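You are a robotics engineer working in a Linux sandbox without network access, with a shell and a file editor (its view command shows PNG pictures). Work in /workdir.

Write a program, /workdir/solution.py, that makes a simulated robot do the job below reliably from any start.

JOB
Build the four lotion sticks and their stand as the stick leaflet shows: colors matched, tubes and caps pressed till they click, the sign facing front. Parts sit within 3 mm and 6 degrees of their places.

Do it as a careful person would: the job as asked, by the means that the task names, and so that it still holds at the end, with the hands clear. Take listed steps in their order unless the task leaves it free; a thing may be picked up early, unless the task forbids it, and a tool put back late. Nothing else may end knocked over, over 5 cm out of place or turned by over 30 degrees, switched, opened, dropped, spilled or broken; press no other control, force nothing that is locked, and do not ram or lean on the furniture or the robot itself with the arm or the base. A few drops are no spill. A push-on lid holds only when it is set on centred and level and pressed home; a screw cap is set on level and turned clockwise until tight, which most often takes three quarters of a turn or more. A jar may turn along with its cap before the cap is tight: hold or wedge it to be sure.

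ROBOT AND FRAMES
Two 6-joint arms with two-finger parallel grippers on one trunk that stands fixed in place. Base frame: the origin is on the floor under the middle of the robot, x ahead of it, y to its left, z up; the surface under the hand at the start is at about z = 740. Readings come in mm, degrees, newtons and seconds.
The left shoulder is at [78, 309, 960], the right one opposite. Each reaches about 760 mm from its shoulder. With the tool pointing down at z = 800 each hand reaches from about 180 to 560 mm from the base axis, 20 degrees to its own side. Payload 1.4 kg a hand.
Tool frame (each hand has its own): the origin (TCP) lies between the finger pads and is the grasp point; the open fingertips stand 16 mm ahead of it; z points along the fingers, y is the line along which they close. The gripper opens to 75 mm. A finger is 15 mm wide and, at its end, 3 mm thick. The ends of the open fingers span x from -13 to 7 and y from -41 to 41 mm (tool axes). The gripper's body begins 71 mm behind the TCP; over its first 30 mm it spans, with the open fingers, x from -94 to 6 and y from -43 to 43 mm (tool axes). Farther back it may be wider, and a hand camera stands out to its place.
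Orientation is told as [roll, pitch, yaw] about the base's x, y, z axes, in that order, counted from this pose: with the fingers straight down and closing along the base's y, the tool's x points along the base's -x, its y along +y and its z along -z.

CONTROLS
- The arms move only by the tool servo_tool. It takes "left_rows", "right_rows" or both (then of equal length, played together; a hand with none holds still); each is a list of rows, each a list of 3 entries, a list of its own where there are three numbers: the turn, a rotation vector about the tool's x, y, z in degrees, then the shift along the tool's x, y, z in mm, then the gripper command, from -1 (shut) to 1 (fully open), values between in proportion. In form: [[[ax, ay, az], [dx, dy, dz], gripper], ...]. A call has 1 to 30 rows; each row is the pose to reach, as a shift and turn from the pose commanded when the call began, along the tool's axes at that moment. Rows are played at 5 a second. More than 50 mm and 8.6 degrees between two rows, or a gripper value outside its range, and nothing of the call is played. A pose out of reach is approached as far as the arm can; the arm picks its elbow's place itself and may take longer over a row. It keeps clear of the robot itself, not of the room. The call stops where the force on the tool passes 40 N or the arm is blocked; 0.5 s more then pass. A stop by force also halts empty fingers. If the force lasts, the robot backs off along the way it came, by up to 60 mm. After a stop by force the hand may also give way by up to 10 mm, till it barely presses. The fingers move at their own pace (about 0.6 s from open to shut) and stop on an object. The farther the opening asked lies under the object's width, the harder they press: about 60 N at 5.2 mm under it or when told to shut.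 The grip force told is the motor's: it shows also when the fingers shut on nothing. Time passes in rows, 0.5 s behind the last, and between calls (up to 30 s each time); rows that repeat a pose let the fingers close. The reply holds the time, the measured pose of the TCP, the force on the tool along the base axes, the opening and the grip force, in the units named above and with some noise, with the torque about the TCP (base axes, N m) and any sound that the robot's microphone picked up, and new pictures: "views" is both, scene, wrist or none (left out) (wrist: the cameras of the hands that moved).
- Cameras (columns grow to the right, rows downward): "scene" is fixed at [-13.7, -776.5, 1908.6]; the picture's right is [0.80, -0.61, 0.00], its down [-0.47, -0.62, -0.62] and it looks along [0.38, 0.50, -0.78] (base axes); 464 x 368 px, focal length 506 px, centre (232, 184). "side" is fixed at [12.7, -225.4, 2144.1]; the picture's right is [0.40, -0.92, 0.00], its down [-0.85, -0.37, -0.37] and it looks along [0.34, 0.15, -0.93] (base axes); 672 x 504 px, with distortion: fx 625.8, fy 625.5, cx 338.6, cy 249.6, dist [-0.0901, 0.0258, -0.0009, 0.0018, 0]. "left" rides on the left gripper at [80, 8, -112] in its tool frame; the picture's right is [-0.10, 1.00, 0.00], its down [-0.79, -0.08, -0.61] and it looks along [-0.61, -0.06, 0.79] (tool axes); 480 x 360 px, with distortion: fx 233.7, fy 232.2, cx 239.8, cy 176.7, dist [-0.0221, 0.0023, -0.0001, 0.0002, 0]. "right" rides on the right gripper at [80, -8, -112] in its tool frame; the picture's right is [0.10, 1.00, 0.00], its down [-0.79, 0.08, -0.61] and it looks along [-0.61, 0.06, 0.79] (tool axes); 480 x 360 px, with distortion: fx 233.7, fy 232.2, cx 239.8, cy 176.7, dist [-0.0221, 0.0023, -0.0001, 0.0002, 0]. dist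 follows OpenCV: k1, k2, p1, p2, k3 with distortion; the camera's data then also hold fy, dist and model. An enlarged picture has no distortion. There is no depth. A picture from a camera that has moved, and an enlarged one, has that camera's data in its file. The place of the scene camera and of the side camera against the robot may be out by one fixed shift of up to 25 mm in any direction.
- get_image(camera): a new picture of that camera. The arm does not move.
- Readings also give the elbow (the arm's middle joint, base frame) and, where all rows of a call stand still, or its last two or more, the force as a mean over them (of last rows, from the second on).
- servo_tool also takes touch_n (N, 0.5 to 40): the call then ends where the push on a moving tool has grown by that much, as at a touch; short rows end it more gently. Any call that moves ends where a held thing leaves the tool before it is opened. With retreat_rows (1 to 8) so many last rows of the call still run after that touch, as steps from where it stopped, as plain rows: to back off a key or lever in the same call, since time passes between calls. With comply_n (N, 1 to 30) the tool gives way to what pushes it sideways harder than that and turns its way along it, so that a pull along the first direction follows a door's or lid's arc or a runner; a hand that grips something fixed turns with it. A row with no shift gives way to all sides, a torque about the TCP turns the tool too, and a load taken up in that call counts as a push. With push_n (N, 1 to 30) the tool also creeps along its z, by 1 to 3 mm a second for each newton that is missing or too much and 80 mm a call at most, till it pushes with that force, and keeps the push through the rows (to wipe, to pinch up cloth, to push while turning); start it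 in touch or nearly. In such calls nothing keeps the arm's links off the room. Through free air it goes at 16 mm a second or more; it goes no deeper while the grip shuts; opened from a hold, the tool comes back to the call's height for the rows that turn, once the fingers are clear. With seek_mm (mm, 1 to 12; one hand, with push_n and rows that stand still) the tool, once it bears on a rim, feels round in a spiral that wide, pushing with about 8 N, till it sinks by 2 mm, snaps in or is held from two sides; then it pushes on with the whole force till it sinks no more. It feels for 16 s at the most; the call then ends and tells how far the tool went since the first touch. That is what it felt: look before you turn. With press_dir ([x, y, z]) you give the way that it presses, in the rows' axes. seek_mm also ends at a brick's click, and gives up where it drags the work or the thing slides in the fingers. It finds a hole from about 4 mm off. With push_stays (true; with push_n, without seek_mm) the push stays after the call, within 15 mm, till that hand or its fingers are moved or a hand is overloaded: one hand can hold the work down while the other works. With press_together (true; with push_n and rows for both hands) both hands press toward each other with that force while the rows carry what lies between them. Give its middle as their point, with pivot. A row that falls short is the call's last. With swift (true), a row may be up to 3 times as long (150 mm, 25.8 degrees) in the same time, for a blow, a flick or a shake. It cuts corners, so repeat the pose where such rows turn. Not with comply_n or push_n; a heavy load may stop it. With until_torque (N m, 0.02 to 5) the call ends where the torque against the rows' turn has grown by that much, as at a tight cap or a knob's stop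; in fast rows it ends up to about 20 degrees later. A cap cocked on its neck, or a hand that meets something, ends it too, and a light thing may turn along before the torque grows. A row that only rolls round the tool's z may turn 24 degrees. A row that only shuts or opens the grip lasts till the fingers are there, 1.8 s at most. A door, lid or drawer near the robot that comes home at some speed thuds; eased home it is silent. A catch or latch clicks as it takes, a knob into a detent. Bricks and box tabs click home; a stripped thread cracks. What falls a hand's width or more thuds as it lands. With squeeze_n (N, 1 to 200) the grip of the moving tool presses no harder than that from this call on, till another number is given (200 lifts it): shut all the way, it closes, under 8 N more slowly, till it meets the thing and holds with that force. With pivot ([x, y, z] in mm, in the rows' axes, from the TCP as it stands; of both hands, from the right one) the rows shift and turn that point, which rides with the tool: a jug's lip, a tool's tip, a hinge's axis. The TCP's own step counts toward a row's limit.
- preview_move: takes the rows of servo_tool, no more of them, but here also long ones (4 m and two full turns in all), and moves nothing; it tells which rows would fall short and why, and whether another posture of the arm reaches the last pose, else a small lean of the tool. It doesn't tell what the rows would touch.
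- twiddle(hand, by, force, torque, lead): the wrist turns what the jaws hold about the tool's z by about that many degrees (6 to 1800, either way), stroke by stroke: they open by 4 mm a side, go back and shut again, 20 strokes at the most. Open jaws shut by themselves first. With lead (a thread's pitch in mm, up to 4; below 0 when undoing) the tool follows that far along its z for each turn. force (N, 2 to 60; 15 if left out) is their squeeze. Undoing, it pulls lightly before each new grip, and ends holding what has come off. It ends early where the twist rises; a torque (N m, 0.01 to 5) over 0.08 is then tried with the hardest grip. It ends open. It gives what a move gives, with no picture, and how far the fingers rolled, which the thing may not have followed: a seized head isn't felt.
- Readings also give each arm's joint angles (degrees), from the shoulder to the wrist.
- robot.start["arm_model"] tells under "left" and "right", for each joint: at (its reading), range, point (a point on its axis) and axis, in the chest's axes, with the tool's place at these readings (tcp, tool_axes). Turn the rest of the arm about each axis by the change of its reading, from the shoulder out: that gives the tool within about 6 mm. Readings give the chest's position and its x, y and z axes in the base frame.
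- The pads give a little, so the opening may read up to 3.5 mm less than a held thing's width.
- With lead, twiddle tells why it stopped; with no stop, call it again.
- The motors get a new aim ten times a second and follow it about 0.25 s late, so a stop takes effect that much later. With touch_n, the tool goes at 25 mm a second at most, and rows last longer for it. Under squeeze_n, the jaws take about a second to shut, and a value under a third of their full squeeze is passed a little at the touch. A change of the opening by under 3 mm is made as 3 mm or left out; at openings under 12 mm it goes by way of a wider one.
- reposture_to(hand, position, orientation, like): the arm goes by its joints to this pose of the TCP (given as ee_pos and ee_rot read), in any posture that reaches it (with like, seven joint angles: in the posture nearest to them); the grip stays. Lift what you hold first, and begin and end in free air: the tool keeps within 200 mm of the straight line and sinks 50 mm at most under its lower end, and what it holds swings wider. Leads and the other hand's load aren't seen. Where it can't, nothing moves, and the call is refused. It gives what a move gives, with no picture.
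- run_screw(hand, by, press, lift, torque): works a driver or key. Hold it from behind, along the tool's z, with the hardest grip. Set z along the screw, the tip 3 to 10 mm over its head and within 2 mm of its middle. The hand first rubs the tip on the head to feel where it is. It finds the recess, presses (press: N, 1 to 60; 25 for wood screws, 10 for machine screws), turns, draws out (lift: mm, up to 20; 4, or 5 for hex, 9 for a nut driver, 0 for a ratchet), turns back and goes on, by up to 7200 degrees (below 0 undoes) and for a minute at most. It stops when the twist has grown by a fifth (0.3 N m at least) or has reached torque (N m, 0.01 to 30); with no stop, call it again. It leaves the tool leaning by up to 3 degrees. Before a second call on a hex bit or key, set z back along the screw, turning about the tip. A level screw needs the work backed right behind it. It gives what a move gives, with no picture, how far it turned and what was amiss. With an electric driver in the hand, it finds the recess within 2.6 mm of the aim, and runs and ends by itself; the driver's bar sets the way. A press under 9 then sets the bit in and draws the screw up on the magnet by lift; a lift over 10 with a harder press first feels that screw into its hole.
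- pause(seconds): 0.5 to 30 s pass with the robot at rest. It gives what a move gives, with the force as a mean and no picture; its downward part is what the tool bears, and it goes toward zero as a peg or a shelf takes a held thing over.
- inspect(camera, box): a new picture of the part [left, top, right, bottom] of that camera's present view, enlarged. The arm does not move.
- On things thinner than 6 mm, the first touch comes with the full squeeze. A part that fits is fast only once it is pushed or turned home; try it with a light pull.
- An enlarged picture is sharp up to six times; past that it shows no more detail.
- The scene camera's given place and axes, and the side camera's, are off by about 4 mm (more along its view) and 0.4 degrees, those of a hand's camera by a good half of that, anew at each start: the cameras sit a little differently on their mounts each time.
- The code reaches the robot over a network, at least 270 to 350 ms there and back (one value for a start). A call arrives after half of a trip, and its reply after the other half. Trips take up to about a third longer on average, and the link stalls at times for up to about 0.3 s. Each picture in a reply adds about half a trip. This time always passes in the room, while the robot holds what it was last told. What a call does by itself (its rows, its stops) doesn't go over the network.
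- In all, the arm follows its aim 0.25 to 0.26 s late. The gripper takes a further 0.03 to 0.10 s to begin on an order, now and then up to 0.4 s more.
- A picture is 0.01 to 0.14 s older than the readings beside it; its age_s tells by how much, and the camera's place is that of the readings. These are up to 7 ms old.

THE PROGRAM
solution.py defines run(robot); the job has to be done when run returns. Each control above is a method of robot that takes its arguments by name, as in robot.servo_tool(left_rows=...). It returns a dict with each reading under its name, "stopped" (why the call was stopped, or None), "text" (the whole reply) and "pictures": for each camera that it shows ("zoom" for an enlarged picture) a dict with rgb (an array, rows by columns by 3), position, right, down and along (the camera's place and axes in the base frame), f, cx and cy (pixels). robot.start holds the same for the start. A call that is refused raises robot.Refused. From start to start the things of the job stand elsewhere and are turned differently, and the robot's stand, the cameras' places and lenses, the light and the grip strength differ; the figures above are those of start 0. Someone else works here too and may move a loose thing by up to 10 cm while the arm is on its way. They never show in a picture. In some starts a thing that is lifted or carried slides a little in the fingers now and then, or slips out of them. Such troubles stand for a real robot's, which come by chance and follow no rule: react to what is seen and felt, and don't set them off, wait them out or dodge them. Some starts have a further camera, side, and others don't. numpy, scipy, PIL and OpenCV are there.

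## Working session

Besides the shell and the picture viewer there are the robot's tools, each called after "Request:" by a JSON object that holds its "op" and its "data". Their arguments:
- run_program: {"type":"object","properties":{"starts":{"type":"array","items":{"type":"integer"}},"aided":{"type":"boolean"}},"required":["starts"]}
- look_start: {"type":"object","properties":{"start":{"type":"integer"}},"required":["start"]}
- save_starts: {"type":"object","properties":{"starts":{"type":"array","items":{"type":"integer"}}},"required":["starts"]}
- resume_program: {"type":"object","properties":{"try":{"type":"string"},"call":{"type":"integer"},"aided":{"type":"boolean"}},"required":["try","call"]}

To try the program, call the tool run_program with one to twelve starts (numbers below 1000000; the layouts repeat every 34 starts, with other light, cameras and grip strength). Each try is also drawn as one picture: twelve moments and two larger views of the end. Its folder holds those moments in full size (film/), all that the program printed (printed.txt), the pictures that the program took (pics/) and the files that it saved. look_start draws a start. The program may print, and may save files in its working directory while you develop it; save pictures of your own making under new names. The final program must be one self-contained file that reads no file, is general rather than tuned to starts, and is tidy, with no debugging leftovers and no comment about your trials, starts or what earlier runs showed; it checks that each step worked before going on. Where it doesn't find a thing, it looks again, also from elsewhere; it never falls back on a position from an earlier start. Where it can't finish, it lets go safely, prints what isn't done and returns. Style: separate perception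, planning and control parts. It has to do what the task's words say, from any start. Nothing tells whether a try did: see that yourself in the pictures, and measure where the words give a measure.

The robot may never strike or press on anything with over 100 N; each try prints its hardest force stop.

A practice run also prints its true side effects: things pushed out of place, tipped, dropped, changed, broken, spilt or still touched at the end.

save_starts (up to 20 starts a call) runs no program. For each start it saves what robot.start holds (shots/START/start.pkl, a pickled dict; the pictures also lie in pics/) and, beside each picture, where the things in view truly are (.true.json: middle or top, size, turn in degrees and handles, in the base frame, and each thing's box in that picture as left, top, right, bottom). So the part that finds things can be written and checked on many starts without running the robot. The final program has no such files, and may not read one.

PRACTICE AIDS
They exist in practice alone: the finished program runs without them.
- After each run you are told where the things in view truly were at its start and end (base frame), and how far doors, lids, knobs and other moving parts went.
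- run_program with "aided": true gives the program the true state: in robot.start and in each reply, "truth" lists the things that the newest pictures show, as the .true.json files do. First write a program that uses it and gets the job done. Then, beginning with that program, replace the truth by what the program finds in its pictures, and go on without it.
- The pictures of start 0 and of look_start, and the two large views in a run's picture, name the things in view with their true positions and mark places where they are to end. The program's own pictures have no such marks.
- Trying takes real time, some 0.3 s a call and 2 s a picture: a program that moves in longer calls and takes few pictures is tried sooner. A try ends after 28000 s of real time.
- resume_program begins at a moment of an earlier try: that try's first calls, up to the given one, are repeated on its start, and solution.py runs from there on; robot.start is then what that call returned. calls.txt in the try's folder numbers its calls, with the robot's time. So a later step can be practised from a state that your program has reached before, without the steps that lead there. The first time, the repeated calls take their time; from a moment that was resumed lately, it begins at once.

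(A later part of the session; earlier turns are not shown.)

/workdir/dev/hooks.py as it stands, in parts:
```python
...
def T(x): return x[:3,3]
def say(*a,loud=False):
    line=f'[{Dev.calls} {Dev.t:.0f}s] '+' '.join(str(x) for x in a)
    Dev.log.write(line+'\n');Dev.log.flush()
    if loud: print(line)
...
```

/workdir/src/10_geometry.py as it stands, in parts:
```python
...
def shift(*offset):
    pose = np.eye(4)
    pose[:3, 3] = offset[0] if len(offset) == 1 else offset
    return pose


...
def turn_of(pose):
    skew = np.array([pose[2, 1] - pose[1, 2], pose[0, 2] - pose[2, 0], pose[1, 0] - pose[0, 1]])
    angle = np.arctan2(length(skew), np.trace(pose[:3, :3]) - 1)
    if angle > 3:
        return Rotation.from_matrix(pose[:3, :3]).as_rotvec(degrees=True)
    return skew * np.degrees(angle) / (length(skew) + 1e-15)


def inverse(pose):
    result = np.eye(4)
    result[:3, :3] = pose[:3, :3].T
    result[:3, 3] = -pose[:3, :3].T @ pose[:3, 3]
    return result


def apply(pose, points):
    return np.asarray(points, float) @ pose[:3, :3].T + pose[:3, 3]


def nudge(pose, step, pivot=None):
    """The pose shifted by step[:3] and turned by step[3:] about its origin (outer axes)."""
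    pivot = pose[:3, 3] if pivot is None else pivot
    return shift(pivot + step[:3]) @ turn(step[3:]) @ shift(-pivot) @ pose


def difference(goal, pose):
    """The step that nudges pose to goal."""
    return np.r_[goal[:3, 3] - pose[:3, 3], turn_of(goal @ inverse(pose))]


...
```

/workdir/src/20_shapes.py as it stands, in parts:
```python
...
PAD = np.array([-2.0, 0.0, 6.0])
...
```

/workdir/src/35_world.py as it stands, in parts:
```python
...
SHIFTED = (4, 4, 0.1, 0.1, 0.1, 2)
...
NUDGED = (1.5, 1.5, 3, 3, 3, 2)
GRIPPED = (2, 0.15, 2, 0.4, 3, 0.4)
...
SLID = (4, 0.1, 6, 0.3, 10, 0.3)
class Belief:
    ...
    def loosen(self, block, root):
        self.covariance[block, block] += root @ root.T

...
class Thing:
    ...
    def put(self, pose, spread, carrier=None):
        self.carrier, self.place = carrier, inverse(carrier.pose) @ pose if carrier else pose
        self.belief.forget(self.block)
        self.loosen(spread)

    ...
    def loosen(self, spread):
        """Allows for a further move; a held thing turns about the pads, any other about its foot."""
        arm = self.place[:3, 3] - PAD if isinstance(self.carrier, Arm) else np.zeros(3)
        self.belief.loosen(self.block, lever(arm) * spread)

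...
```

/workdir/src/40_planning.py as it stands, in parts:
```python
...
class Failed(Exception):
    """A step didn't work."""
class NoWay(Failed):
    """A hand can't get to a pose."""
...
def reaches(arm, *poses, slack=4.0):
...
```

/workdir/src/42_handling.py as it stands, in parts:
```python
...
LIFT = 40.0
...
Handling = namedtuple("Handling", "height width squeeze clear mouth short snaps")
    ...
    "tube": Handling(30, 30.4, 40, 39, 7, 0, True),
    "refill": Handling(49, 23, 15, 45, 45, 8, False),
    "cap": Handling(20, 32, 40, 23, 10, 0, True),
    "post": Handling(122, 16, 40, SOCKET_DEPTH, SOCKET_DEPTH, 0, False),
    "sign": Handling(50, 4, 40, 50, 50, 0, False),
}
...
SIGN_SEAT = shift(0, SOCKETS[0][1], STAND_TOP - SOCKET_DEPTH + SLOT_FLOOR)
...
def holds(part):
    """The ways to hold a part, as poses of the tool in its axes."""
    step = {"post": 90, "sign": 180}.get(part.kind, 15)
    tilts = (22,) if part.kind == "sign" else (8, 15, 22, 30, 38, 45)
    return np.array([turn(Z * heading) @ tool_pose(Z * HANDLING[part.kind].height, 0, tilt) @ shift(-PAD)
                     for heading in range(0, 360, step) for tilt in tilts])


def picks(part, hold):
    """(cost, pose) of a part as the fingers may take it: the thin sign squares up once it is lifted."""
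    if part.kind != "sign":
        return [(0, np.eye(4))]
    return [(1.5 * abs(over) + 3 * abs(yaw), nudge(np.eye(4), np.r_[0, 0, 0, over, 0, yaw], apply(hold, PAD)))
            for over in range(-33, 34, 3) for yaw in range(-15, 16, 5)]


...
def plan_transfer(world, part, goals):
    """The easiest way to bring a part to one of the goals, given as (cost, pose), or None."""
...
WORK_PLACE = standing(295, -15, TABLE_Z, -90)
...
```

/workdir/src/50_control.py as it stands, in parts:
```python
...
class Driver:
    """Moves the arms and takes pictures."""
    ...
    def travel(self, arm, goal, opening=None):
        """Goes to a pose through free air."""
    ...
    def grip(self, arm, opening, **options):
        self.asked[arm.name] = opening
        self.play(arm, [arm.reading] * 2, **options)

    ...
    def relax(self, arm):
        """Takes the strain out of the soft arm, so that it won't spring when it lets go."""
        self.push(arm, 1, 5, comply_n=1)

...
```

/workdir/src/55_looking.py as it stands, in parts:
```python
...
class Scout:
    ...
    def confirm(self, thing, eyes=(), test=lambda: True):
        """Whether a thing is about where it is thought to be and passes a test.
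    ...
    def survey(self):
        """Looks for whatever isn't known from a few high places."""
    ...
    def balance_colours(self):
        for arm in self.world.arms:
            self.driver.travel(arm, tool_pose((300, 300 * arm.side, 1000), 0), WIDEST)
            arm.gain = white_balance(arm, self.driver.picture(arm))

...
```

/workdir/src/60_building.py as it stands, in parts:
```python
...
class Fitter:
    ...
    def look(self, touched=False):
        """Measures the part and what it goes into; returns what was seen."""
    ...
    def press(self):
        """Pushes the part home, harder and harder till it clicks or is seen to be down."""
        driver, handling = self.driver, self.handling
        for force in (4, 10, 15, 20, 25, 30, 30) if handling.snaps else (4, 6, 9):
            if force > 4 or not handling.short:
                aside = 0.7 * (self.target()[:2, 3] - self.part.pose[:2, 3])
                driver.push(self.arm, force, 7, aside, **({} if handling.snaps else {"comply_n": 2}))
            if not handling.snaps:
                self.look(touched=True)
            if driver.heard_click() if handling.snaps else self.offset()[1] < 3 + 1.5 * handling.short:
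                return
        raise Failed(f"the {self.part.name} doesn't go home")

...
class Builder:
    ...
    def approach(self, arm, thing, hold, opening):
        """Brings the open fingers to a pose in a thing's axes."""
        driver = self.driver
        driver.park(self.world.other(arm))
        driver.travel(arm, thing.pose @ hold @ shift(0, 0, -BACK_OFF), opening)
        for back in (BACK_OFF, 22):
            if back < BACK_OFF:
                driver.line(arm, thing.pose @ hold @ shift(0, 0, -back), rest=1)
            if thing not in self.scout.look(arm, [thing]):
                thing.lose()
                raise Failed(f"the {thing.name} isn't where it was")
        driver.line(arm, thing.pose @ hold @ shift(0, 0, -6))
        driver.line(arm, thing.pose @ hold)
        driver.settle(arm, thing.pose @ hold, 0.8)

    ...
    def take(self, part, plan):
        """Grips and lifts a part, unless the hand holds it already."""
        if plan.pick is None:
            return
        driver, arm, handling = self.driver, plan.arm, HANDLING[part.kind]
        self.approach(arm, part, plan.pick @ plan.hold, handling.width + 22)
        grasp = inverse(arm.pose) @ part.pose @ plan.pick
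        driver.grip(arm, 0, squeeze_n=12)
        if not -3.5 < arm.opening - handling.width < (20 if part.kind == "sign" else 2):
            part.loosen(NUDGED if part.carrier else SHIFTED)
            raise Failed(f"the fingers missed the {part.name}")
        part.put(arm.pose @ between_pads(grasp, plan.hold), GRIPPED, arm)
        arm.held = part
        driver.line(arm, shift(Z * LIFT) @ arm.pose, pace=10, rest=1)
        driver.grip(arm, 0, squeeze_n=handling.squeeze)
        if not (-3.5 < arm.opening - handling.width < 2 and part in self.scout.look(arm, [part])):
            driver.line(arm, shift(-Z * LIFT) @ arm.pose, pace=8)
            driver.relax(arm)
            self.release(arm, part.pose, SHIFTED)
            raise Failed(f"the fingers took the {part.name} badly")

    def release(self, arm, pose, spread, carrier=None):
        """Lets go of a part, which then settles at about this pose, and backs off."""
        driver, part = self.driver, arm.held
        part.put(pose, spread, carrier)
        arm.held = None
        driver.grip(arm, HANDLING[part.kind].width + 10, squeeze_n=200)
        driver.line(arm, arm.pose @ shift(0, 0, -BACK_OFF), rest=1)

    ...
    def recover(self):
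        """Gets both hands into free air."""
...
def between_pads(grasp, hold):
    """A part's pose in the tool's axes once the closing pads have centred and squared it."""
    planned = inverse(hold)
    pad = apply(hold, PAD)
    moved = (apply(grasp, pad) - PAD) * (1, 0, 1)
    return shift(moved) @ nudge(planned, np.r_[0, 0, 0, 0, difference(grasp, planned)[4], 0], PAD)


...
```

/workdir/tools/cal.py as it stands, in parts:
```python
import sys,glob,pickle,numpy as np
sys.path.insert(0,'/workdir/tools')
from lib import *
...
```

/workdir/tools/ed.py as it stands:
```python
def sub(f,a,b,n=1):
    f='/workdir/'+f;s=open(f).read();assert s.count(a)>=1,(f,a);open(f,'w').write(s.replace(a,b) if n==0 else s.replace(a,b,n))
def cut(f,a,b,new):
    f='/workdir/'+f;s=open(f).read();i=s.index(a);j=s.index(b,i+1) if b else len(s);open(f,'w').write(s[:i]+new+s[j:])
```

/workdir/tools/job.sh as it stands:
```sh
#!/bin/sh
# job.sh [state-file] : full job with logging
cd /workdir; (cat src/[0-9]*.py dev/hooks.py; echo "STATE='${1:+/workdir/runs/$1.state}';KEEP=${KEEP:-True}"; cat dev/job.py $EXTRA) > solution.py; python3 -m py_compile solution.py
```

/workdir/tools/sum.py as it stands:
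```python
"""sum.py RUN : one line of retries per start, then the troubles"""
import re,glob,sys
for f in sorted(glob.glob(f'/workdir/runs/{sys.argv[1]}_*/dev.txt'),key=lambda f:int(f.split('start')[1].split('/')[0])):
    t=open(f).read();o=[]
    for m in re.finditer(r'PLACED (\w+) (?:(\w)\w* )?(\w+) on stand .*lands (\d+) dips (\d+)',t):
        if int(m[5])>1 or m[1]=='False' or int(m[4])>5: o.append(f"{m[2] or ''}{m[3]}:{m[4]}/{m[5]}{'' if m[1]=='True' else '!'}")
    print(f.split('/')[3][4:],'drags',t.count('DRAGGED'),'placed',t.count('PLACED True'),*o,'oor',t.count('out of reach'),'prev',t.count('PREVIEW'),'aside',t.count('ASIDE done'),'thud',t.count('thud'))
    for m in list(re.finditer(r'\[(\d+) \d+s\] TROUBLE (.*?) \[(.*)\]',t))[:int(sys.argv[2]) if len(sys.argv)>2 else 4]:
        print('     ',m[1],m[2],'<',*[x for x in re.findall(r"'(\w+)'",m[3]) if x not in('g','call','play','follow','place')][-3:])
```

```bash
cd /workdir; python3 tools/sum.py 026 3; for s in 0 8 10; do echo "## $s"; awk '/===== sign/{f=1} f' runs/026_start$s/dev.txt | cut -c1-240 | head -22; done
```

```text
start0 drags 1 placed 18 gcap:10/3 spost:2/1! oor 0 prev 0 aside 0 thud 0
      51 the stand isn't where it was < drag_stand approach
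      851 the sign isn't in the fingers < assemble take line
      919 the sign is nowhere to be seen < locate
start4 drags 1 placed 19 spost:3/1! oor 0 prev 0 aside 0 thud 0
start8 drags 1 placed 18 grefill:11/6 brefill:9/6 spost:8/3! oor 0 prev 0 aside 2 thud 0
      343 the purple refill doesn't go home < assemble fit press
      366 the purple refill doesn't go home < assemble fit press
      389 the purple refill doesn't go home < assemble fit press
start10 drags 1 placed 19 bcap:6/2 spost:2/1! oor 0 prev 0 aside 0 thud 0
      802 the right hand can't reach < assemble take line
start11 drags 1 placed 19 pcap:3/2 spost:1/1! oor 0 prev 0 aside 0 thud 0
start13 drags 2 placed 19 fpost:5/2 spost:2/1! oor 5 prev 0 aside 0 thud 0
## 0
[834 1136s] ===== sign right tilt 22 headings 86 90
[836 1142s]   L n=14 [-13.  326.   47.5] err [ 6.6 -1.3 -0.8] at [296.7 348.5 998.9] F [ 0.5  0.  -0.9] w 75.0 0.1 
[838 1147s]   R n=19 [ 323.8 -335.9  -91.4] err [-0.3 -1.9  2.3] at [ 648.1 -469.1  836.5] F [-2.4  2.   1. ] w 26.2 0.0 
[839 1147s]   fit596 Sig:0.87 (1) seen 0.77 [ 0.1 -0.2 -0.6  0.  -0.2 -0.2] [-0.3 -0.   0.1  0.   0.   0.1]
[840 1149s]   R n=3 [ 10.5  10.1 -19.3] err [-2.6  0.7 -0.4] at [ 656.4 -458.   816.5] F [-7.   3.2  0.8] w 26.2 0.1 
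[841 1149s]   fit597 Sig:0.86 (1) seen 0.77 [ 0.  -0.1 -0.7 -0.  -0.  -0.1] [-0.1 -0.1  0.1  0.   0.   0. ]
[842 1151s]   R n=2 [ 10.3   4.6 -11.8] err [0.8 0.  0.2] at [ 667.5 -453.1  804.4] F [-8.5  2.4  1.1] w 26.2 0.1 
[843 1152s]   R n=1 [ 2.3  1.9 -5.1] err [-1.   0.2  0. ] at [ 668.7 -450.9  799.3] F [-3.9  0.7  0.6] w 26.2 0.2 
[844 1153s]   R n=1 [ 1.  -0.2 -0. ] err [0.8 0.  1. ] at [ 670.5 -451.1  800.4] F [-8.9  3.   0.9] w 26.2 0.1 
[845 1154s]   R n=1 [-0.8 -0.  -1. ] err [ 0.8 -0.5 -0.8] at [ 670.5 -451.6  798.5] F [-5.7  1.9  0.4] w 26.2 0.0 
[846 1155s]   R n=1 [-0.8  0.5  0.7] err [-1.9  1.2 -3.9] at [ 667.8 -449.9  795.3] F [ 8.4 -2.8 -0.8] w 26.2 0.0 
[847 1156s]   R n=1 [ 1.9 -1.2  3.9] err [ 1.4 -0.8  4.7] at [ 671.1 -451.8  804. ] F [-6.3  2.4  0.1] w 26.2 0.1 
[848 1158s]   R n=2 [0. 0. 0.] squeeze_n=12 err [-9.4  2.2 -2. ] at [ 661.8 -449.9  801.6] F [-10.4   2.    4.1] w 10.8 7.7 
[849 1160s]   R n=5 [-0.1  0.  40. ] err [ 6.7 -2.3  1.4] at [ 668.4 -452.   843.5] F [-5.3  2.9  0.2] w 2.9 15.4 
[850 1162s]   R n=2 [0. 0. 0.] squeeze_n=40 err [-0.5  0.7 -1. ] at [ 667.9 -451.3  842.5] F [ 2.9 -0.8 -0.2] w 2.5 34.0 
[851 1162s]   fit598 Sig:0.34 (1) seen 0.40 [-0.1 -0.1 -0.   0.   0.  -0. ] [ 0.7 -1.2 -1.5 -0.8  0.1 -0.7]
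[851 1162s]   fit599 Sig:0.10 (1) seen 0.50 [ 0.3  0.  -0.   0.   0.   0. ] [ -7.  -16.7  10.4 -15.6   1.   -9.1]
[851 1162s] TROUBLE the sign isn't in the fingers ['place', 'g', 'assemble', 'g', 'take', 'line', 'follow', 'play', 'call', 'call']
[852 1166s]   R n=2 [0. 0. 0.] squeeze_n=200 err [-0.1 -0.2 -0.1] at [ 670.3 -451.   802.9] F [-0.1 -0.2  0.4] w 15.0 0.0 
[853 1168s]   R n=8 [-0.2  0.1 70. ] err [ 1.  -0.3  1.6] at [ 671.1 -451.2  874.7] F [-5.9  2.  -1.1] w 15.0 0.0 
[853 1168s] SAVED recover853 after call 853
[853 1168s] LOCATE sign [ 685.  -446.8  778.8]
## 8
[1038 1508s] ===== sign right tilt 22 headings 92 91
[1040 1516s]   L n=18 [-111.4  300.9   86.1] err [ 1.3 -0.8 -4. ] at [292.2 349.4 995.9] F [2.3 0.5 0.9] w 74.9 0.1 
[1042 1521s]   R n=19 [ 309.7 -337.9  -82.7] err [-1.8 -1.9  5.2] at [ 639.3 -452.5  840.7] F [-0.1 -0.8  0.8] w 26.2 0.1 
[1043 1521s]   fit910 Sig:0.82 (1) seen 0.82 [-1.3 -0.4 -1.7 -0.  -0.  -0.2] [ 0.1 -0.1  0.1  0.   0.   0.1]
[1044 1523s]   R n=3 [ 13.   11.6 -21.3] err [ 0.7  2.2 -1.4] at [ 652.  -439.1  816.3] F [-1.9  0.4  0.9] w 26.2 0.0 
[1045 1523s]   fit911 Sig:0.71 (1) seen 0.81 [-0.3 -0.1 -0.2 -0.  -0.1 -0. ] [ 0. -0.  0.  0.  0.  0.]
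[1046 1525s]   R n=1 [  6.1   4.1 -11.7] err [ 0.4 -0.3 -1.2] at [ 658.3 -435.3  803.2] F [-8.9  2.1  0.8] w 26.2 0.1 
[1047 1526s]   R n=1 [ 2.   2.6 -3.8] err [ 0.9 -1.1  0.4] at [ 661.1 -433.7  799.9] F [-7.9  3.1  0.9] w 26.2 0.0 
[1048 1527s]   R n=1 [-0.9  1.1 -0.5] err [-0.  -0.5 -0.8] at [ 660.2 -433.1  798.6] F [ 1.6 -0.8 -0.5] w 26.2 0.2 
[1049 1529s]   R n=2 [0. 0. 0.] squeeze_n=12 err [-5.6  1.1 -3.6] at [ 654.6 -432.1  795.2] F [-2.3  2.  -0.8] w 12.2 12.9 
[1049 1529s] TROUBLE the sign isn't in the fingers ['place', 'g', 'assemble', 'g', 'take', 'line', 'follow', 'play', 'call', 'call']
[1050 1534s]   R n=2 [0. 0. 0.] squeeze_n=200 err [-1.4  0.2 -3. ] at [ 656.  -432.3  835.8] F [ 4.8 -2.1 -0.9] w 14.8 0.1 
[1051 1536s]   R n=9 [-19.3   4.6  69.9] err [ 1.7 -0.2  0.2] at [ 638.2 -428.1  906.1] F [ 6.  -2.8  0.6] w 14.8 0.1 
[1051 1536s] SAVED recover1051 after call 1051
[1051 1536s] LOCATE sign [ 668.1 -427.6  817.2]
[1052 1536s]   fit912 Sta:0.83 oDia:0.18 oTub:0.43 oCap:0.26 (8) seen 0.37 [0.  0.2 0.3 0.1 0.3 0.2] [ 0.6 -0.7  0.2  0.  -0.  -0. ]
[1052 1536s]   fit913 Sta:0.83 bTub:0.63 bCap:0.71 sPos:0.63 (4) seen 0.37 [-0.1  0.1  0.3  0.1  0.3  0.2] [ 0.5 -0.6  0.2  0.  -0.   0. ]
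[1052 1536s] find sign False  
[1054 1544s]   R n=18 [-48.9  47.6 -52.2] err [-1.8  0.3 -1.2] at [ 591.3 -380.7  853.1] F [ 4.7 -0.4 -0.1] w 74.9 0.1 
[1055 1544s]   fit914 Sta:0.00 (1) seen 0.00 [0. 0. 0. 0. 0. 0.] [0. 0. 0. 0. 0. 0.]
[1056 1544s]   fit915 Sig:0.14 (1) seen 0.38 [ 1.4  0.2  0.2 -0.  -0.   0.2] [-56.6 -10.   -0.    0.   -0.   -3.1]
[1056 1544s]   fit916 Sig:0.45 (1) seen 1.00 [-0.1 -0.2  4.8  0.3 -0.1 -0. ] [ 4.5 -3.7 -0.3 -0.2 -0.1  0.3]
## 10
[788 1170s] ===== sign right tilt 22 headings 87 89
[790 1177s]   L n=12 [ 82.3 303.8  80. ] err [-1.4  3.6 -1.9] at [289.1 353.6 998.1] F [1.  0.8 0. ] w 75.0 0.0 
[792 1182s]   R n=16 [ 291.4 -344.3  -76.4] err [-3.4 -1.5  1.6] at [ 612.  -422.5  841.1] F [-1.7 -1.3  1.5] w 26.2 0.1 
[793 1182s]   fit587 Sig:0.69 (1) seen 0.78 [-4.5  0.  -1.7  0.1  0.1 -0.4] [1.1 0.1 0.  0.1 0.1 0.3]
[794 1184s]   R n=3 [ 13.3   9.8 -19.6] err [ 0.5 -1.2  1.4] at [ 622.2 -414.   821.2] F [-6.8  1.8  0. ] w 26.2 0.1 
[795 1184s]   fit588 Sig:0.67 (1) seen 0.78 [-5.   0.4 -0.4  0.1  0.  -0.2] [0.9 0.1 0.  0.  0.  0.1]
[796 1186s]   R n=2 [  8.1   6.8 -15.8] err [-0.8  1.8 -0.7] at [ 625.  -405.1  804.5] F [-7.6  0.5  0.6] w 26.2 0.0 
[797 1187s]   R n=1 [ 1.6  0.4 -4.8] err [ 1.9 -0.1  0.5] at [ 628.7 -404.8  800. ] F [-7.7  2.2  0.9] w 26.2 0.0 
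[798 1188s]   R n=1 [-2.1  0.1 -0.5] err [-1.   0.3 -2.7] at [ 626.  -404.5  797. ] F [-5.3  1.4 -0.6] w 26.2 0.0 
[799 1189s]   R n=1 [ 0.5 -0.3  2.6] err [-0.8 -0.5 -1.4] at [ 625.9 -405.3  798.3] F [-4.9  0.7 -0.2] w 26.2 0.1 
[800 1190s]   R n=1 [0.7 0.6 1.4] err [ 0.7 -0.1  2.5] at [ 627.4 -404.7  802.1] F [-5.8  2.   0.7] w 26.2 0.0 
[801 1192s]   R n=1 [-0.8  0.1 -2.6] err [-2.3 -0.7 -2.5] at [ 624.8 -405.4  797.2] F [ 6.3 -2.2 -1.9] w 26.2 0.1 
[802 1195s]   R n=2 [0. 0. 0.] squeeze_n=12 err [-1.2  0.6  1.2] at [ 623.8 -404.9  798.5] F [-6.9  1.4  0.1] w 4.2 11.2 
[802 1195s] TROUBLE the right hand can't reach [ 624. -405.  839.] ['place', 'g', 'assemble', 'g', 'take', 'line']
[803 1197s]   R n=9 [-19.9   4.2  69.8] err [ 1.1  1.1 -1.1] at [ 606.2 -400.1  867.5] F [-4.8  1.4 -1.2] w 3.8 9.6 
[804 1197s]   fit589 Sig:0.72 sPos:0.69 bTub:0.69 bDia:0.53 (5) seen 0.32 [ 0.1 -0.4  0.   0.   0.   0.2] [-1.   1.3  3.5  2.7 -0.2  0.7]
[804 1197s]   fit590 Sig:0.72 sPos:0.69 bTub:0.69 bDia:0.52 (4) seen 0.32 [ 0.  -0.4  0.   0.   0.   0.2] [-1.   1.3  3.6  2.7 -0.2  0.7]
[804 1197s] SAVED recover804 after call 804
[804 1197s] ===== sign right tilt 19 headings 92 89
[804 1197s] held [12.6 -0.  48. ] [0. 0. 0.] 3.8
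[806 1204s]   R n=20 [-275.5  418.5  102.1] err [-3.9 -2.7 -1.7] at [327.3  -5.9 970.4] F [4.7 3.6 2. ] w 3.8 8.9 
[807 1204s]   fit591 Sta:0.96 gDia:0.43 oDia:0.00 oTub:0.65 (8) seen 0.22 [ 1.1  1.   0.1 -0.4 -0.1  0.1] [-0.2  0.1 -0.3  0.  -0.  -0. ]
```

```bash
cd /workdir && awk '/===== purple refill/{f=1} f' runs/026_start8/dev.txt | cut -c1-200 | sed -n 14,62p
```

```text
[324 462s] held [12.8 -0.1 48.7] [-1.6 -2.6 -0. ] 22.0
[326 469s]   R n=26 [-275.3  604.4   65.1] err [-1.1  0.3  2.7] at [286.   66.9 905.1] F [ 0.6  2.1 -1.1] w 22.0 11.7 
[327 469s]   fit197 Sta:0.97 gDia:0.02 gTub:0.49 pDia:0.58 (8) seen 0.33 [ 0.1 -2.5 -1.1 -0.2  0.1  0.1] [-0.4  0.5  0.3  0.  -0.  -0. ]
[327 469s]   fit198 Sta:0.97 pDia:0.56 pTub:0.67 pRef:0.69 (6) seen 0.33 [-0.1 -2.5 -1.2 -0.2  0.   0.1] [-0.4  0.5  0.3  0.  -0.  -0. ]
[328 469s]   fit199 pRef:0.72 Sta:0.98 pTub:0.71 pDia:0.74 (4) seen 0.75 [ 0.1  0.2  0.2 -0.   0.   0. ] [ 0.  -0.   0.3 -0.2 -0.1 -0. ]
[328 469s] come purple refill 11 [-0.7 -4.  63.9] [-0.2 -0.1  0. ] grasp [13.6 -0.2 48.3] F [ 0.6  2.1 -1.1] lean 1.9
[329 473s]   R n=8 [  0.7   3.8 -16.3] err [-1.  -1.1  2. ] at [285.8  67.8 889.3] F [ 0.2 -0.7  1.4] w 22.0 11.8 
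[330 473s]   fit200 pRef:0.76 Sta:0.96 pTub:0.72 pDia:0.76 (4) seen 0.75 [ 0.   0.3  0.4 -0.   0.   0. ] [-0.1  0.2  0.4 -0.1 -0.1  0. ]
[330 473s] aim purple refill 11 [-0.5 -0.  50. ] [ 0.  -0.3  0.1] grasp [13.6 -0.2 48.2] F [ 0.2 -0.7  1.4] lean 0.5
[331 476s]   R n=7 [-0.  -0.  -8.5] err [0.4 0.6 0.4] at [286.1  68.7 881.6] F [-0.7 -0.1  1.1] w 22.0 11.1 
[332 476s]   fit201 pRef:0.66 Sta:0.97 pTub:0.73 pDia:0.73 (4) seen 0.65 [-0.   0.1  0.2 -0.  -0.   0. ] [ 0.   0.1  0.2 -0.  -0.1  0. ]
[332 476s] dip purple refill 11 [-0.2  0.4 42.1] [ 0.1 -0.4  0.1] grasp [13.5 -0.3 48.2] F [-0.7 -0.1  1.1] lean 1.3
[333 479s]   R n=5 [  0.6  -0.3 -14. ] err [ 0.  -0.7 -0.3] at [286.7  67.9 867.4] F [0.6 1.3 1.8] w 22.0 11.2 
[334 479s]   fit202 pRef:0.56 Sta:0.98 pTub:0.76 pDia:0.80 (4) seen 0.40 [-0.1  0.1 -0.2 -0.1 -0.   0. ] [ 0.   0.2 -0.2  0.3 -0.3  0. ]
[334 479s] lower purple refill 11 [ 0.1  0.1 27.5] [ 0.5 -0.3 -0. ] grasp [13.3 -0.3 48.2] F [0.6 1.3 1.8] lean 0.7
[335 481s]   R n=5 [  0.2   0.3 -14. ] err [0.6 1.9 2. ] at [287.3  70.2 855.1] F [1.2 2.2 6.6] w 22.0 11.1 
[336 481s]   fit203 pRef:0.44 Sta:0.98 pTub:0.79 pDia:0.76 (5) seen 0.29 [ 0.3 -0.1  0.6 -0.   0.   0. ] [ 0.3 -0.1  0.7  0.2 -0.2  0. ]
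[336 481s]   fit204 pRef:0.45 Sta:0.98 pTub:0.79 pDia:0.76 (4) seen 0.29 [ 0.1 -0.3  0.   0.1 -0.1 -0. ] [ 0.3  0.   0.3  0.4 -0.3 -0. ]
[336 481s]   fit205 pRef:0.45 Sta:0.98 pTub:0.79 pDia:0.76 (5) seen 0.29 [ 0.4 -0.1  0.7 -0.   0.   0. ] [ 0.4  0.2  0.9  0.9 -0.5  0. ]
[336 481s]   fit206 pRef:0.45 Sta:0.98 pTub:0.79 pDia:0.76 (4) seen 0.29 [ 0.1 -0.2  0.   0.  -0.1 -0. ] [ 0.4  0.2  0.4  0.9 -0.6 -0. ]
[336 481s]   fit207 pTub:0.79 Sta:0.98 pDia:0.76 pRef:0.44 (5) seen 0.87 [ 0.3 -0.1  0.6 -0.   0.   0. ] [-0.   0.9 -0.9 -1.7  1.2  0. ]
[336 481s]   fit208 pTub:0.79 Sta:0.98 pDia:0.76 (3) seen 0.87 [ 0.1 -0.2  0.   0.1 -0.1 -0. ] [-0.   0.9 -1.3 -1.6  1.2  0.1]
[336 481s] lower purple refill 01 [ 0.7  0.6 15.7] [ 0.3 -0.3  0.2] grasp [13.3 -0.3 48.2] F [1.2 2.2 6.6] lean 1.9
[337 484s]   R n=2 [-0.4 -0.3 -5.7] err [1.5 1.  4.5] at [288.6  70.7 854.1] F [-0.7 -1.9 13. ] w 22.0 10.9 
[338 484s]   fit209 pRef:0.43 Sta:0.98 pTub:0.78 pDia:0.72 (5) seen 0.27 [-0.2  0.2  0.5  0.  -0.1 -0. ] [ 0.1  0.4  0.7  0.2 -0.3 -0. ]
[338 484s]   fit210 pRef:0.43 Sta:0.98 pTub:0.78 pDia:0.73 (4) seen 0.27 [-0.2  0.1  0.3  0.1 -0.1  0. ] [ 0.1  0.4  0.6  0.2 -0.3  0. ]
[338 484s]   fit211 pRef:0.43 Sta:0.98 pTub:0.78 pDia:0.72 (5) seen 0.27 [-0.2  0.2  0.5  0.  -0.1 -0. ] [ 0.1  0.4  0.7  0.2 -0.2 -0. ]
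[338 484s]   fit212 pRef:0.43 Sta:0.98 pTub:0.79 pDia:0.73 (4) seen 0.27 [-0.2  0.1  0.3  0.1 -0.1  0. ] [ 0.1  0.4  0.7  0.3 -0.3  0. ]
[338 484s]   fit213 pTub:0.78 Sta:0.98 pDia:0.72 pRef:0.43 (5) seen 0.87 [-0.2  0.2  0.5  0.  -0.1 -0. ] [ 0.8  0.7 -1.3 -2.5  1.7 -0.1]
[338 484s]   fit214 pTub:0.78 Sta:0.98 pDia:0.73 (3) seen 0.87 [-0.2  0.1  0.3  0.1 -0.1  0. ] [ 0.8  0.7 -1.4 -2.4  1.7 -0.1]
[338 484s] lower purple refill 01 [ 0.8  1.  15. ] [ 0.4 -0.2  0.2] grasp [13.3 -0.3 48.2] F [-0.7 -1.9 13. ] lean 2.8
[339 484s]   fit215 pRef:0.42 Sta:0.98 pTub:0.78 pDia:0.74 (4) seen 0.27 [-0.1 -0.   0.   0.  -0.  -0. ] [ 0.2  0.5  0.3  0.9 -0.5 -0. ]
[339 484s]   fit216 pRef:0.44 Sta:0.98 pTub:0.78 pDia:0.73 (4) seen 0.28 [-0.1 -0.   0.   0.  -0.  -0. ] [ 0.3  0.6  0.4  1.2 -0.7 -0. ]
[339 484s]   fit217 pTub:0.78 Sta:0.98 pDia:0.73 pRef:0.43 (4) seen 0.87 [-0.1 -0.   0.   0.  -0.  -0. ] [ 0.7  1.1 -1.3 -2.4  1.6  0. ]
[339 484s]   fit218 pTub:0.78 Sta:0.98 pDia:0.73 (3) seen 0.87 [-0.1 -0.   0.   0.  -0.  -0. ] [ 0.7  1.1 -1.3 -2.4  1.6  0. ]
[339 484s] press purple refill 01 [ 0.8  0.9 15.2] [ 0.5 -0.3  0.2] grasp [13.3 -0.3 48.2] F [-0.7 -1.9 13. ] lean 2.8
[340 489s]   R n=7 [-0.6 -0.7  0. ] push_n=6 comply_n=2 err [-0.4  0.7  0.8] at [287.5  70.9 855.5] F [-0.8 -0.2  7.6] w 22.0 11.6 
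[341 489s]   fit219 pRef:0.42 Sta:0.98 pTub:0.78 pDia:0.79 (4) seen 0.28 [ 0.1 -0.2 -0.2 -0.   0.  -0. ] [ 0.2 -0.  -0.1  0.3 -0.2 -0. ]
[341 489s]   fit220 pRef:0.43 Sta:0.98 pTub:0.78 pDia:0.79 (4) seen 0.28 [ 0.1 -0.2 -0.2 -0.   0.  -0. ] [ 0.2 -0.  -0.1  0.4 -0.2 -0. ]
[341 489s]   fit221 pTub:0.78 Sta:0.98 pDia:0.78 pRef:0.42 (4) seen 0.87 [ 0.1 -0.2 -0.2 -0.   0.  -0. ] [ 0.1  1.5 -1.2 -1.7  1.2  0.1]
[341 489s]   fit222 pTub:0.78 Sta:0.98 pDia:0.78 (3) seen 0.87 [ 0.1 -0.2 -0.2 -0.   0.  -0. ] [ 0.1  1.5 -1.1 -1.7  1.2  0.1]
[341 489s] press purple refill 01 [ 0.6  0.6 15.7] [ 0.3 -0.2  0.2] grasp [13.3 -0.3 48.2] F [-0.8 -0.2  7.6] lean 2.0
[342 492s]   R n=7 [-0.5 -0.4  0. ] push_n=9 comply_n=2 err [ 0.3  0.  -0.5] at [287.4  70.3 854.8] F [ 1.1  2.1 11.8] w 22.0 11.6 
[343 492s]   fit223 pRef:0.52 Sta:0.98 pTub:0.79 pDia:0.78 (5) seen 0.27 [ 0.2  0.2  0.6 -0.1  0.   0. ] [ 0.3  0.5  0.5  0.6 -0.3 -0. ]
[343 492s]   fit224 pRef:0.52 Sta:0.98 pTub:0.79 pDia:0.78 (4) seen 0.28 [ 0.   0.1  0.2  0.  -0.  -0. ] [ 0.3  0.5  0.2  0.7 -0.4 -0. ]
[343 492s] press purple refill 11 [ 0.9  1.2 15.5] [ 1.  -0.6  0.1] grasp [12.8 -0.3 48.3] F [ 1.1  2.1 11.8] lean 1.7
[343 492s] TROUBLE the purple refill doesn't go home ['place', 'g', 'assemble', 'fit', 'press']
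[344 495s]   R n=8 [ 0.1  0.2 69.8] err [-1.1 -3.3 -7.2] at [286.3  67.2 917.8] F [ 0.3  0.  -2.5] w 22.0 11.2 
[345 495s]   fit225 pRef:0.69 Sta:0.90 (2) seen 0.76 [-0.4 -0.2 -0.5 -0.1  0.2  0. ] [-1.2 -1.2 -0.5 -0.3  0.3  0. ]
```

```bash
cd /workdir && grep -h "out of reach" runs/026_start13/dev.txt | sed 's/ err.*at \[/ at [/; s/F \[.*w [0-9. ]*//; s/hand out of reach, approached as far as the arm can//' | cut -c1-200; cat > /tmp/p3.py <<'E'
import sys;sys.path.insert(0,'/workdir/tools')
from ed import *
sub('src/42_handling.py','Handling(49, 23, 15, 45, 45, 8, False)','Handling(49, 23, 15, 45, 45, 12, False)')
sub('src/60_building.py','3 + 1.5 * handling.short','3 + 2 * handling.short')
sub('src/42_handling.py','Handling(50, 4, 40, 50, 50, 0, False)','Handling(52, 4, 40, 50, 50, 0, False)')
sub('src/42_handling.py','tilts = (22,) if','tilts = (16,) if')
sub('src/42_handling.py','range(-33, 34, 3)','range(-39, 40, 3)')
sub('src/60_building.py','''        driver.line(arm, thing.pose @ hold @ shift(0, 0, -6))
''','''        if not reaches(arm, thing.pose @ hold, slack=2):
            raise NoWay(f"the {thing.name} is farther away than it seemed")
        driver.line(arm, thing.pose @ hold @ shift(0, 0, -6))
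''')
cut('src/60_building.py','        grasp = inverse(arm.pose) @ part.pose @ plan.pick','    def release','''        grasp = inverse(arm.pose) @ part.pose @ plan.pick
        above = part.pose @ plan.pick @ plan.hold
        driver.grip(arm, 0, squeeze_n=12)
        if not -3.5 < arm.opening - handling.width < (20 if part.kind == "sign" else 2):
            part.loosen(NUDGED if part.carrier else SHIFTED)
            raise Failed(f"the fingers missed the {part.name}")
        part.put(arm.pose @ between_pads(grasp, plan.hold), GRIPPED, arm)
        arm.held = part
        # A slanted grip draws the soft arm aside; going back before the lift keeps the part from jamming.
        start = shift(*(above - arm.pose)[:2, 3], 0) @ arm.pose
        driver.line(arm, start, shift(Z * LIFT) @ start, pace=8, rest=1)
        driver.grip(arm, 0, squeeze_n=handling.squeeze)
        if not (-3.5 < arm.opening - handling.width < 2 and self.scout.confirm(part, [arm])):
            driver.line(arm, shift(-Z * LIFT) @ arm.pose, pace=8)
            driver.relax(arm)
            self.release(arm, part.pose, SHIFTED)
            raise Failed(f"the fingers took the {part.name} badly")

''')
E
python3 /tmp/p3.py; cat > dev/e12.py <<'E'
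_line=Driver.line
def line(s,arm,*goals,**k):
    if len(goals)==2 and arm.held:
        inc=[difference(goals[0],arm.pose)]+[np.r_[0,0,z,0,0,0] for z in (5,5,5,5,20)];o=[f'w0 {arm.opening}',inc[0][:3]]
        for d in inc:
            p=T(arm.pose);_line(s,arm,nudge(arm.pose,d),pace=8);o+=['|',T(arm.pose)-p,arm.opening]
        say(*o,loud=True);return True
    return _line(s,arm,*goals,**k)
Driver.line=line
def build(s):
    w=s.world;s.scout.balance_colours();s.scout.survey();sign=w.parts['sign'][0];arm=w.arms[1]
    for k in range(3):
        plan=plan_transfer(w,sign,[(0,WORK_PLACE@SIGN_SEAT)]);say('pick',turn_of(plan.pick),loud=True)
        try: s.take(sign,plan);break
        except NoWay as e: say(e,loud=True);s.recover()
    say('held',apply(inverse(sign.place),PAD),loud=True)
    s.driver.travel(arm,shift(0,-40,70)@plan.end@inverse(sign.place));sign.loosen(SLID)
    ok=s.scout.confirm(sign);s.scout.look(arm,[sign]);say(ok,'pad on sign',apply(inverse(sign.place),PAD),turn_of(plan.hold@sign.place),loud=True)
    raise SystemExit
Builder.build=build
_r2=run
def run(robot):
    try:_r2(robot)
    except SystemExit: pass
E
EXTRA=dev/e12.py tools/job.sh
```

```text
[62 76s]   L n=5 [-43.4   0.1  -3.2] push_n=2 at [314.9 -14.8 781. ] : the arm would meet the robot's body; short by 4.0 mm and 0.0 degrees)
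[63 77s]   L n=4 [-35.9  -0.6  -3.4] push_n=2 at [312.4 -14.8 781.2] : the arm would meet the robot's body; short by 7.0 mm and 0.0 degrees)
[64 78s]   L n=4 [-33.3  -0.5  -3.5] push_n=2 at [312.4 -14.8 781.2] : the arm would meet the robot's body; short by 8.0 mm and 0.0 degrees)
[65 79s]   L n=4 [-33.3  -0.5  -3.5] push_n=2 at [312.3 -14.8 781.2] : the arm would meet the robot's body; short by 8.0 mm and 0.0 degrees)
[66 80s]   L n=4 [-33.2  -0.5  -3.5] push_n=2 at [312.3 -14.8 781.2] : the arm would meet the robot's body; short by 8.0 mm and 0.0 degrees)
```

Request:
{"op": "run_program", "data": {"starts": [0,8,11,42]}}

```text
start 0: the program ran to its end; ended at 73 s after 66 calls; force stops 0; side effects: none; picture: runs/027_start0/film.png
truly, at the start (base frame, mm): counter stand middle [567.0, -139.0, 755.0], turned -89.0 degrees; purple twist dial middle [489.0, 224.0, 772.0], turned -92.0 degrees; purple balm refill middle [556.0, -540.0, 774.0], turned -95.0 degrees; green twist dial middle [492.0, 356.0, 772.0], turned -92.0 degrees; green balm refill middle [567.0, -408.0, 774.0], turned -95.0 degrees; orange twist dial middle [487.0, 158.0, 772.0], turned -92.0 degrees; orange balm refill middle [562.0, -474.0, 774.0], turned -95.0 degrees; blue twist dial middle [491.0, 290.0, 772.0], turned -92.0 degrees; blue balm refill middle [573.0, -343.0, 774.0], turned -95.0 degrees; slotted post middle [661.0, 303.0, 820.0], turned -92.0 degrees; slotted post middle [658.0, 203.0, 820.0], turned -92.0 degrees; wooden sign middle [659.0, -449.0, 775.0], turned -95.0 degrees; purple tube middle [566.0, 288.0, 771.0], turned -92.0 degrees; purple cap middle [498.0, -336.0, 760.0], turned -95.0 degrees; green tube middle [562.0, 156.0,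 771.0], turned -92.0 degrees; green cap middle [487.0, -468.0, 760.0], turned -95.0 degrees
truly, at the end (base frame, mm): counter stand middle [567.0, -139.0, 755.0], turned -89.0 degrees; purple twist dial middle [489.0, 224.0, 772.0], turned -92.0 degrees; purple balm refill middle [558.0, -541.0, 774.0], turned -95.0 degrees; green twist dial middle [492.0, 356.0, 772.0], turned -92.0 degrees; green balm refill middle [571.0, -410.0, 774.0], turned -95.0 degrees; orange twist dial middle [487.0, 158.0, 772.0], turned -92.0 degrees; orange balm refill middle [565.0, -476.0, 774.0], turned -95.0 degrees; blue twist dial middle [491.0, 290.0, 772.0], turned -92.0 degrees; blue balm refill middle [577.0, -344.0, 774.0], turned -95.0 degrees; slotted post middle [661.0, 303.0, 820.0], turned -92.0 degrees; slotted post middle [658.0, 203.0, 820.0], turned -92.0 degrees; wooden sign middle [643.0, -442.0, 756.0], turned -95.0 degrees; purple tube middle [566.0, 288.0, 771.0], turned -92.0 degrees; purple cap middle [502.0, -337.0, 760.0], turned -95.0 degrees; green tube middle [562.0, 156.0, 771.0], turned -92.0 degrees; green cap middle [490.0, -469.0, 760.0], turned -95.0 degrees
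[48 48s] pick [30.  0.  0.]
the sign isn't in the fingers
Not done: purple dial, green dial, orange dial, blue dial, purple tube, green tube, orange tube, blue tube, purple refill, green refill, orange refill, blue refill, purple cap, green cap, orange cap, blue cap, first post, second post, sign
65 calls 73s cpu 20

start 8: the program ran to its end; ended at 94 s after 76 calls; force stops 0; side effects: stick sign is still touched; picture: runs/027_start8/film.png
truly, at the start (base frame, mm): counter stand middle [512.0, -122.0, 755.0], turned -112.0 degrees; purple twist dial middle [448.0, 189.0, 772.0], turned -86.0 degrees; purple balm refill middle [568.0, -536.0, 774.0], turned -89.0 degrees; green twist dial middle [440.0, 321.0, 772.0], turned -86.0 degrees; green balm refill middle [564.0, -404.0, 774.0], turned -89.0 degrees; orange twist dial middle [453.0, 123.0, 772.0], turned -86.0 degrees; orange balm refill middle [566.0, -470.0, 774.0], turned -89.0 degrees; blue twist dial middle [444.0, 255.0, 772.0], turned -86.0 degrees; blue balm refill middle [562.0, -338.0, 774.0], turned -89.0 degrees; slotted post middle [613.0, 283.0, 820.0], turned -86.0 degrees; slotted post middle [619.0, 183.0, 820.0], turned -86.0 degrees; wooden sign middle [660.0, -434.0, 775.0], turned -89.0 degrees; purple tube middle [519.0, 260.0, 771.0], turned -86.0 degrees; purple cap middle [487.0, -340.0, 760.0], turned -89.0 degrees; green tube middle [528.0, 128.0, 771.0], turned -86.0 degrees; green cap middle [491.0, -472.0, 760.0], turned -89.0 degrees
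truly, at the end (base frame, mm): counter stand middle [512.0, -122.0, 755.0], turned -112.0 degrees; purple twist dial middle [448.0, 189.0, 772.0], turned -86.0 degrees; purple balm refill middle [569.0, -536.0, 774.0], turned -89.0 degrees; green twist dial middle [440.0, 321.0, 772.0], turned -86.0 degrees; green balm refill middle [567.0, -404.0, 774.0], turned -89.0 degrees; orange twist dial middle [453.0, 123.0, 772.0], turned -86.0 degrees; orange balm refill middle [568.0, -470.0, 774.0], turned -90.0 degrees; blue twist dial middle [444.0, 255.0, 772.0], turned -86.0 degrees; blue balm refill middle [565.0, -338.0, 774.0], turned -89.0 degrees; slotted post middle [613.0, 283.0, 820.0], turned -86.0 degrees; slotted post middle [619.0, 183.0, 820.0], turned -86.0 degrees; wooden sign middle [284.0, -350.0, 967.0], turned 180.0 degrees; purple tube middle [519.0, 260.0, 771.0], turned -86.0 degrees; purple cap middle [490.0, -340.0, 760.0], turned -89.0 degrees; green tube middle [528.0, 128.0, 771.0], turned -86.0 degrees; green cap middle [493.0, -472.0, 760.0], turned -89.0 degrees
[48 52s] pick [27.  0.  0.]
[66 77s] w0 10.6 [ 3.4 -0.2  0. ] | [-0.2  0.3 -1.1] 10.3 | [-0.7 -0.1  1.3] 9.9 | [-1.8 -0.3  0.9] 8.4 | [-0.4 -0.2  1.8] 8.0 | [-0.8  0.4  4. ] 7.6 | [ 7.6 -2.3 29.4] 3.8
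[68 78s] held [ 0.6  0.  52.9]
[76 93s] True pad on sign [ 0.3  0.  56.3] [ 0.1 -0.1  0. ]

start 11: the program ran to its end; ended at 94 s after 76 calls; force stops 0; side effects: stick sign is still touched; picture: runs/027_start11/film.png
truly, at the start (base frame, mm): counter stand middle [479.0, -50.0, 755.0], turned -89.0 degrees; purple twist dial middle [474.0, 218.0, 772.0], turned -81.0 degrees; purple balm refill middle [553.0, -527.0, 774.0], turned -95.0 degrees; green twist dial middle [453.0, 348.0, 772.0], turned -81.0 degrees; green balm refill middle [564.0, -395.0, 774.0], turned -95.0 degrees; orange twist dial middle [484.0, 152.0, 772.0], turned -81.0 degrees; orange balm refill middle [558.0, -461.0, 774.0], turned -95.0 degrees; blue twist dial middle [463.0, 283.0, 772.0], turned -81.0 degrees; blue balm refill middle [570.0, -330.0, 774.0], turned -95.0 degrees; slotted post middle [629.0, 326.0, 820.0], turned -81.0 degrees; slotted post middle [644.0, 227.0, 820.0], turned -81.0 degrees; wooden sign middle [656.0, -437.0, 775.0], turned -95.0 degrees; purple tube middle [538.0, 294.0, 771.0], turned -81.0 degrees; purple cap middle [495.0, -323.0, 760.0], turned -95.0 degrees; green tube middle [558.0, 164.0, 771.0], turned -81.0 degrees; green cap middle [484.0, -455.0, 760.0], turned -95.0 degrees
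truly, at the end (base frame, mm): counter stand middle [479.0, -50.0, 755.0], turned -89.0 degrees; purple twist dial middle [474.0, 218.0, 772.0], turned -81.0 degrees; purple balm refill middle [555.0, -533.0, 774.0], turned -98.0 degrees; green twist dial middle [453.0, 348.0, 772.0], turned -81.0 degrees; green balm refill middle [573.0, -402.0, 774.0], turned -98.0 degrees; orange twist dial middle [484.0, 152.0, 772.0], turned -81.0 degrees; orange balm refill middle [564.0, -468.0, 774.0], turned -98.0 degrees; blue twist dial middle [463.0, 283.0, 772.0], turned -81.0 degrees; blue balm refill middle [617.0, -342.0, 756.0], turned -97.0 degrees; slotted post middle [629.0, 326.0, 820.0], turned -81.0 degrees; slotted post middle [644.0, 227.0, 820.0], turned -81.0 degrees; wooden sign middle [287.0, -347.0, 970.0], turned -180.0 degrees; purple tube middle [538.0, 294.0, 771.0], turned -81.0 degrees; purple cap middle [508.0, -327.0, 760.0], turned -98.0 degrees; green tube middle [558.0, 164.0, 771.0], turned -81.0 degrees; green cap middle [490.0, -458.0, 760.0], turned -98.0 degrees
[48 52s] pick [24.  0.  0.]
[66 76s] w0 7.0 [ 7.6 -1.7  0. ] | [ 0.7  0.4 -0.9] 6.5 | [ 0.  -0.4  2. ] 6.5 | [0.1 0.3 2.2] 6.5 | [-0.5 -0.1  2.7] 6.2 | [-1.3  0.1  5.6] 5.7 | [12.7 -3.6 29.8] 3.6
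[68 77s] held [ 0.3 -0.  54.6]
[76 92s] False pad on sign [ 0.2 -0.  53.7] [-0.1 -2.7  0.1]

start 42: the program ran to its end; ended at 78 s after 64 calls; force stops 0; side effects: none; picture: runs/027_start42/film.png
truly, at the start (base frame, mm): counter stand middle [512.0, -122.0, 755.0], turned -112.0 degrees; purple twist dial middle [448.0, 189.0, 772.0], turned -86.0 degrees; purple balm refill middle [568.0, -536.0, 774.0], turned -89.0 degrees; green twist dial middle [440.0, 321.0, 772.0], turned -86.0 degrees; green balm refill middle [564.0, -404.0, 774.0], turned -89.0 degrees; orange twist dial middle [453.0, 123.0, 772.0], turned -86.0 degrees; orange balm refill middle [566.0, -470.0, 774.0], turned -89.0 degrees; blue twist dial middle [444.0, 255.0, 772.0], turned -86.0 degrees; blue balm refill middle [562.0, -338.0, 774.0], turned -89.0 degrees; slotted post middle [613.0, 283.0, 820.0], turned -86.0 degrees; slotted post middle [619.0, 183.0, 820.0], turned -86.0 degrees; wooden sign middle [660.0, -434.0, 775.0], turned -89.0 degrees; purple tube middle [519.0, 260.0, 771.0], turned -86.0 degrees; purple cap middle [487.0, -340.0, 760.0], turned -89.0 degrees; green tube middle [528.0, 128.0, 771.0], turned -86.0 degrees; green cap middle [491.0, -472.0, 760.0], turned -89.0 degrees
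truly, at the end (base frame, mm): counter stand middle [512.0, -122.0, 755.0], turned -112.0 degrees; purple twist dial middle [448.0, 189.0, 772.0], turned -86.0 degrees; purple balm refill middle [570.0, -540.0, 774.0], turned -90.0 degrees; green twist dial middle [440.0, 321.0, 772.0], turned -86.0 degrees; green balm refill middle [570.0, -408.0, 774.0], turned -90.0 degrees; orange twist dial middle [453.0, 123.0, 772.0], turned -86.0 degrees; orange balm refill middle [570.0, -474.0, 774.0], turned -90.0 degrees; blue twist dial middle [444.0, 255.0, 772.0], turned -86.0 degrees; blue balm refill middle [571.0, -342.0, 774.0], turned -90.0 degrees; slotted post middle [613.0, 283.0, 820.0], turned -86.0 degrees; slotted post middle [619.0, 183.0, 820.0], turned -86.0 degrees; wooden sign middle [645.0, -434.0, 755.0], turned -90.0 degrees; purple tube middle [519.0, 260.0, 771.0], turned -86.0 degrees; purple cap middle [496.0, -341.0, 760.0], turned -90.0 degrees; green tube middle [528.0, 128.0, 771.0], turned -86.0 degrees; green cap middle [495.0, -473.0, 760.0], turned -90.0 degrees
[48 52s] pick [27.  0.  0.]
the sign isn't in the fingers
Not done: purple dial, green dial, orange dial, blue dial, purple tube, green tube, orange tube, blue tube, purple refill, green refill, orange refill, blue refill, purple cap, green cap, orange cap, blue cap, first post, second post, sign
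63 calls 78s cpu 19
```

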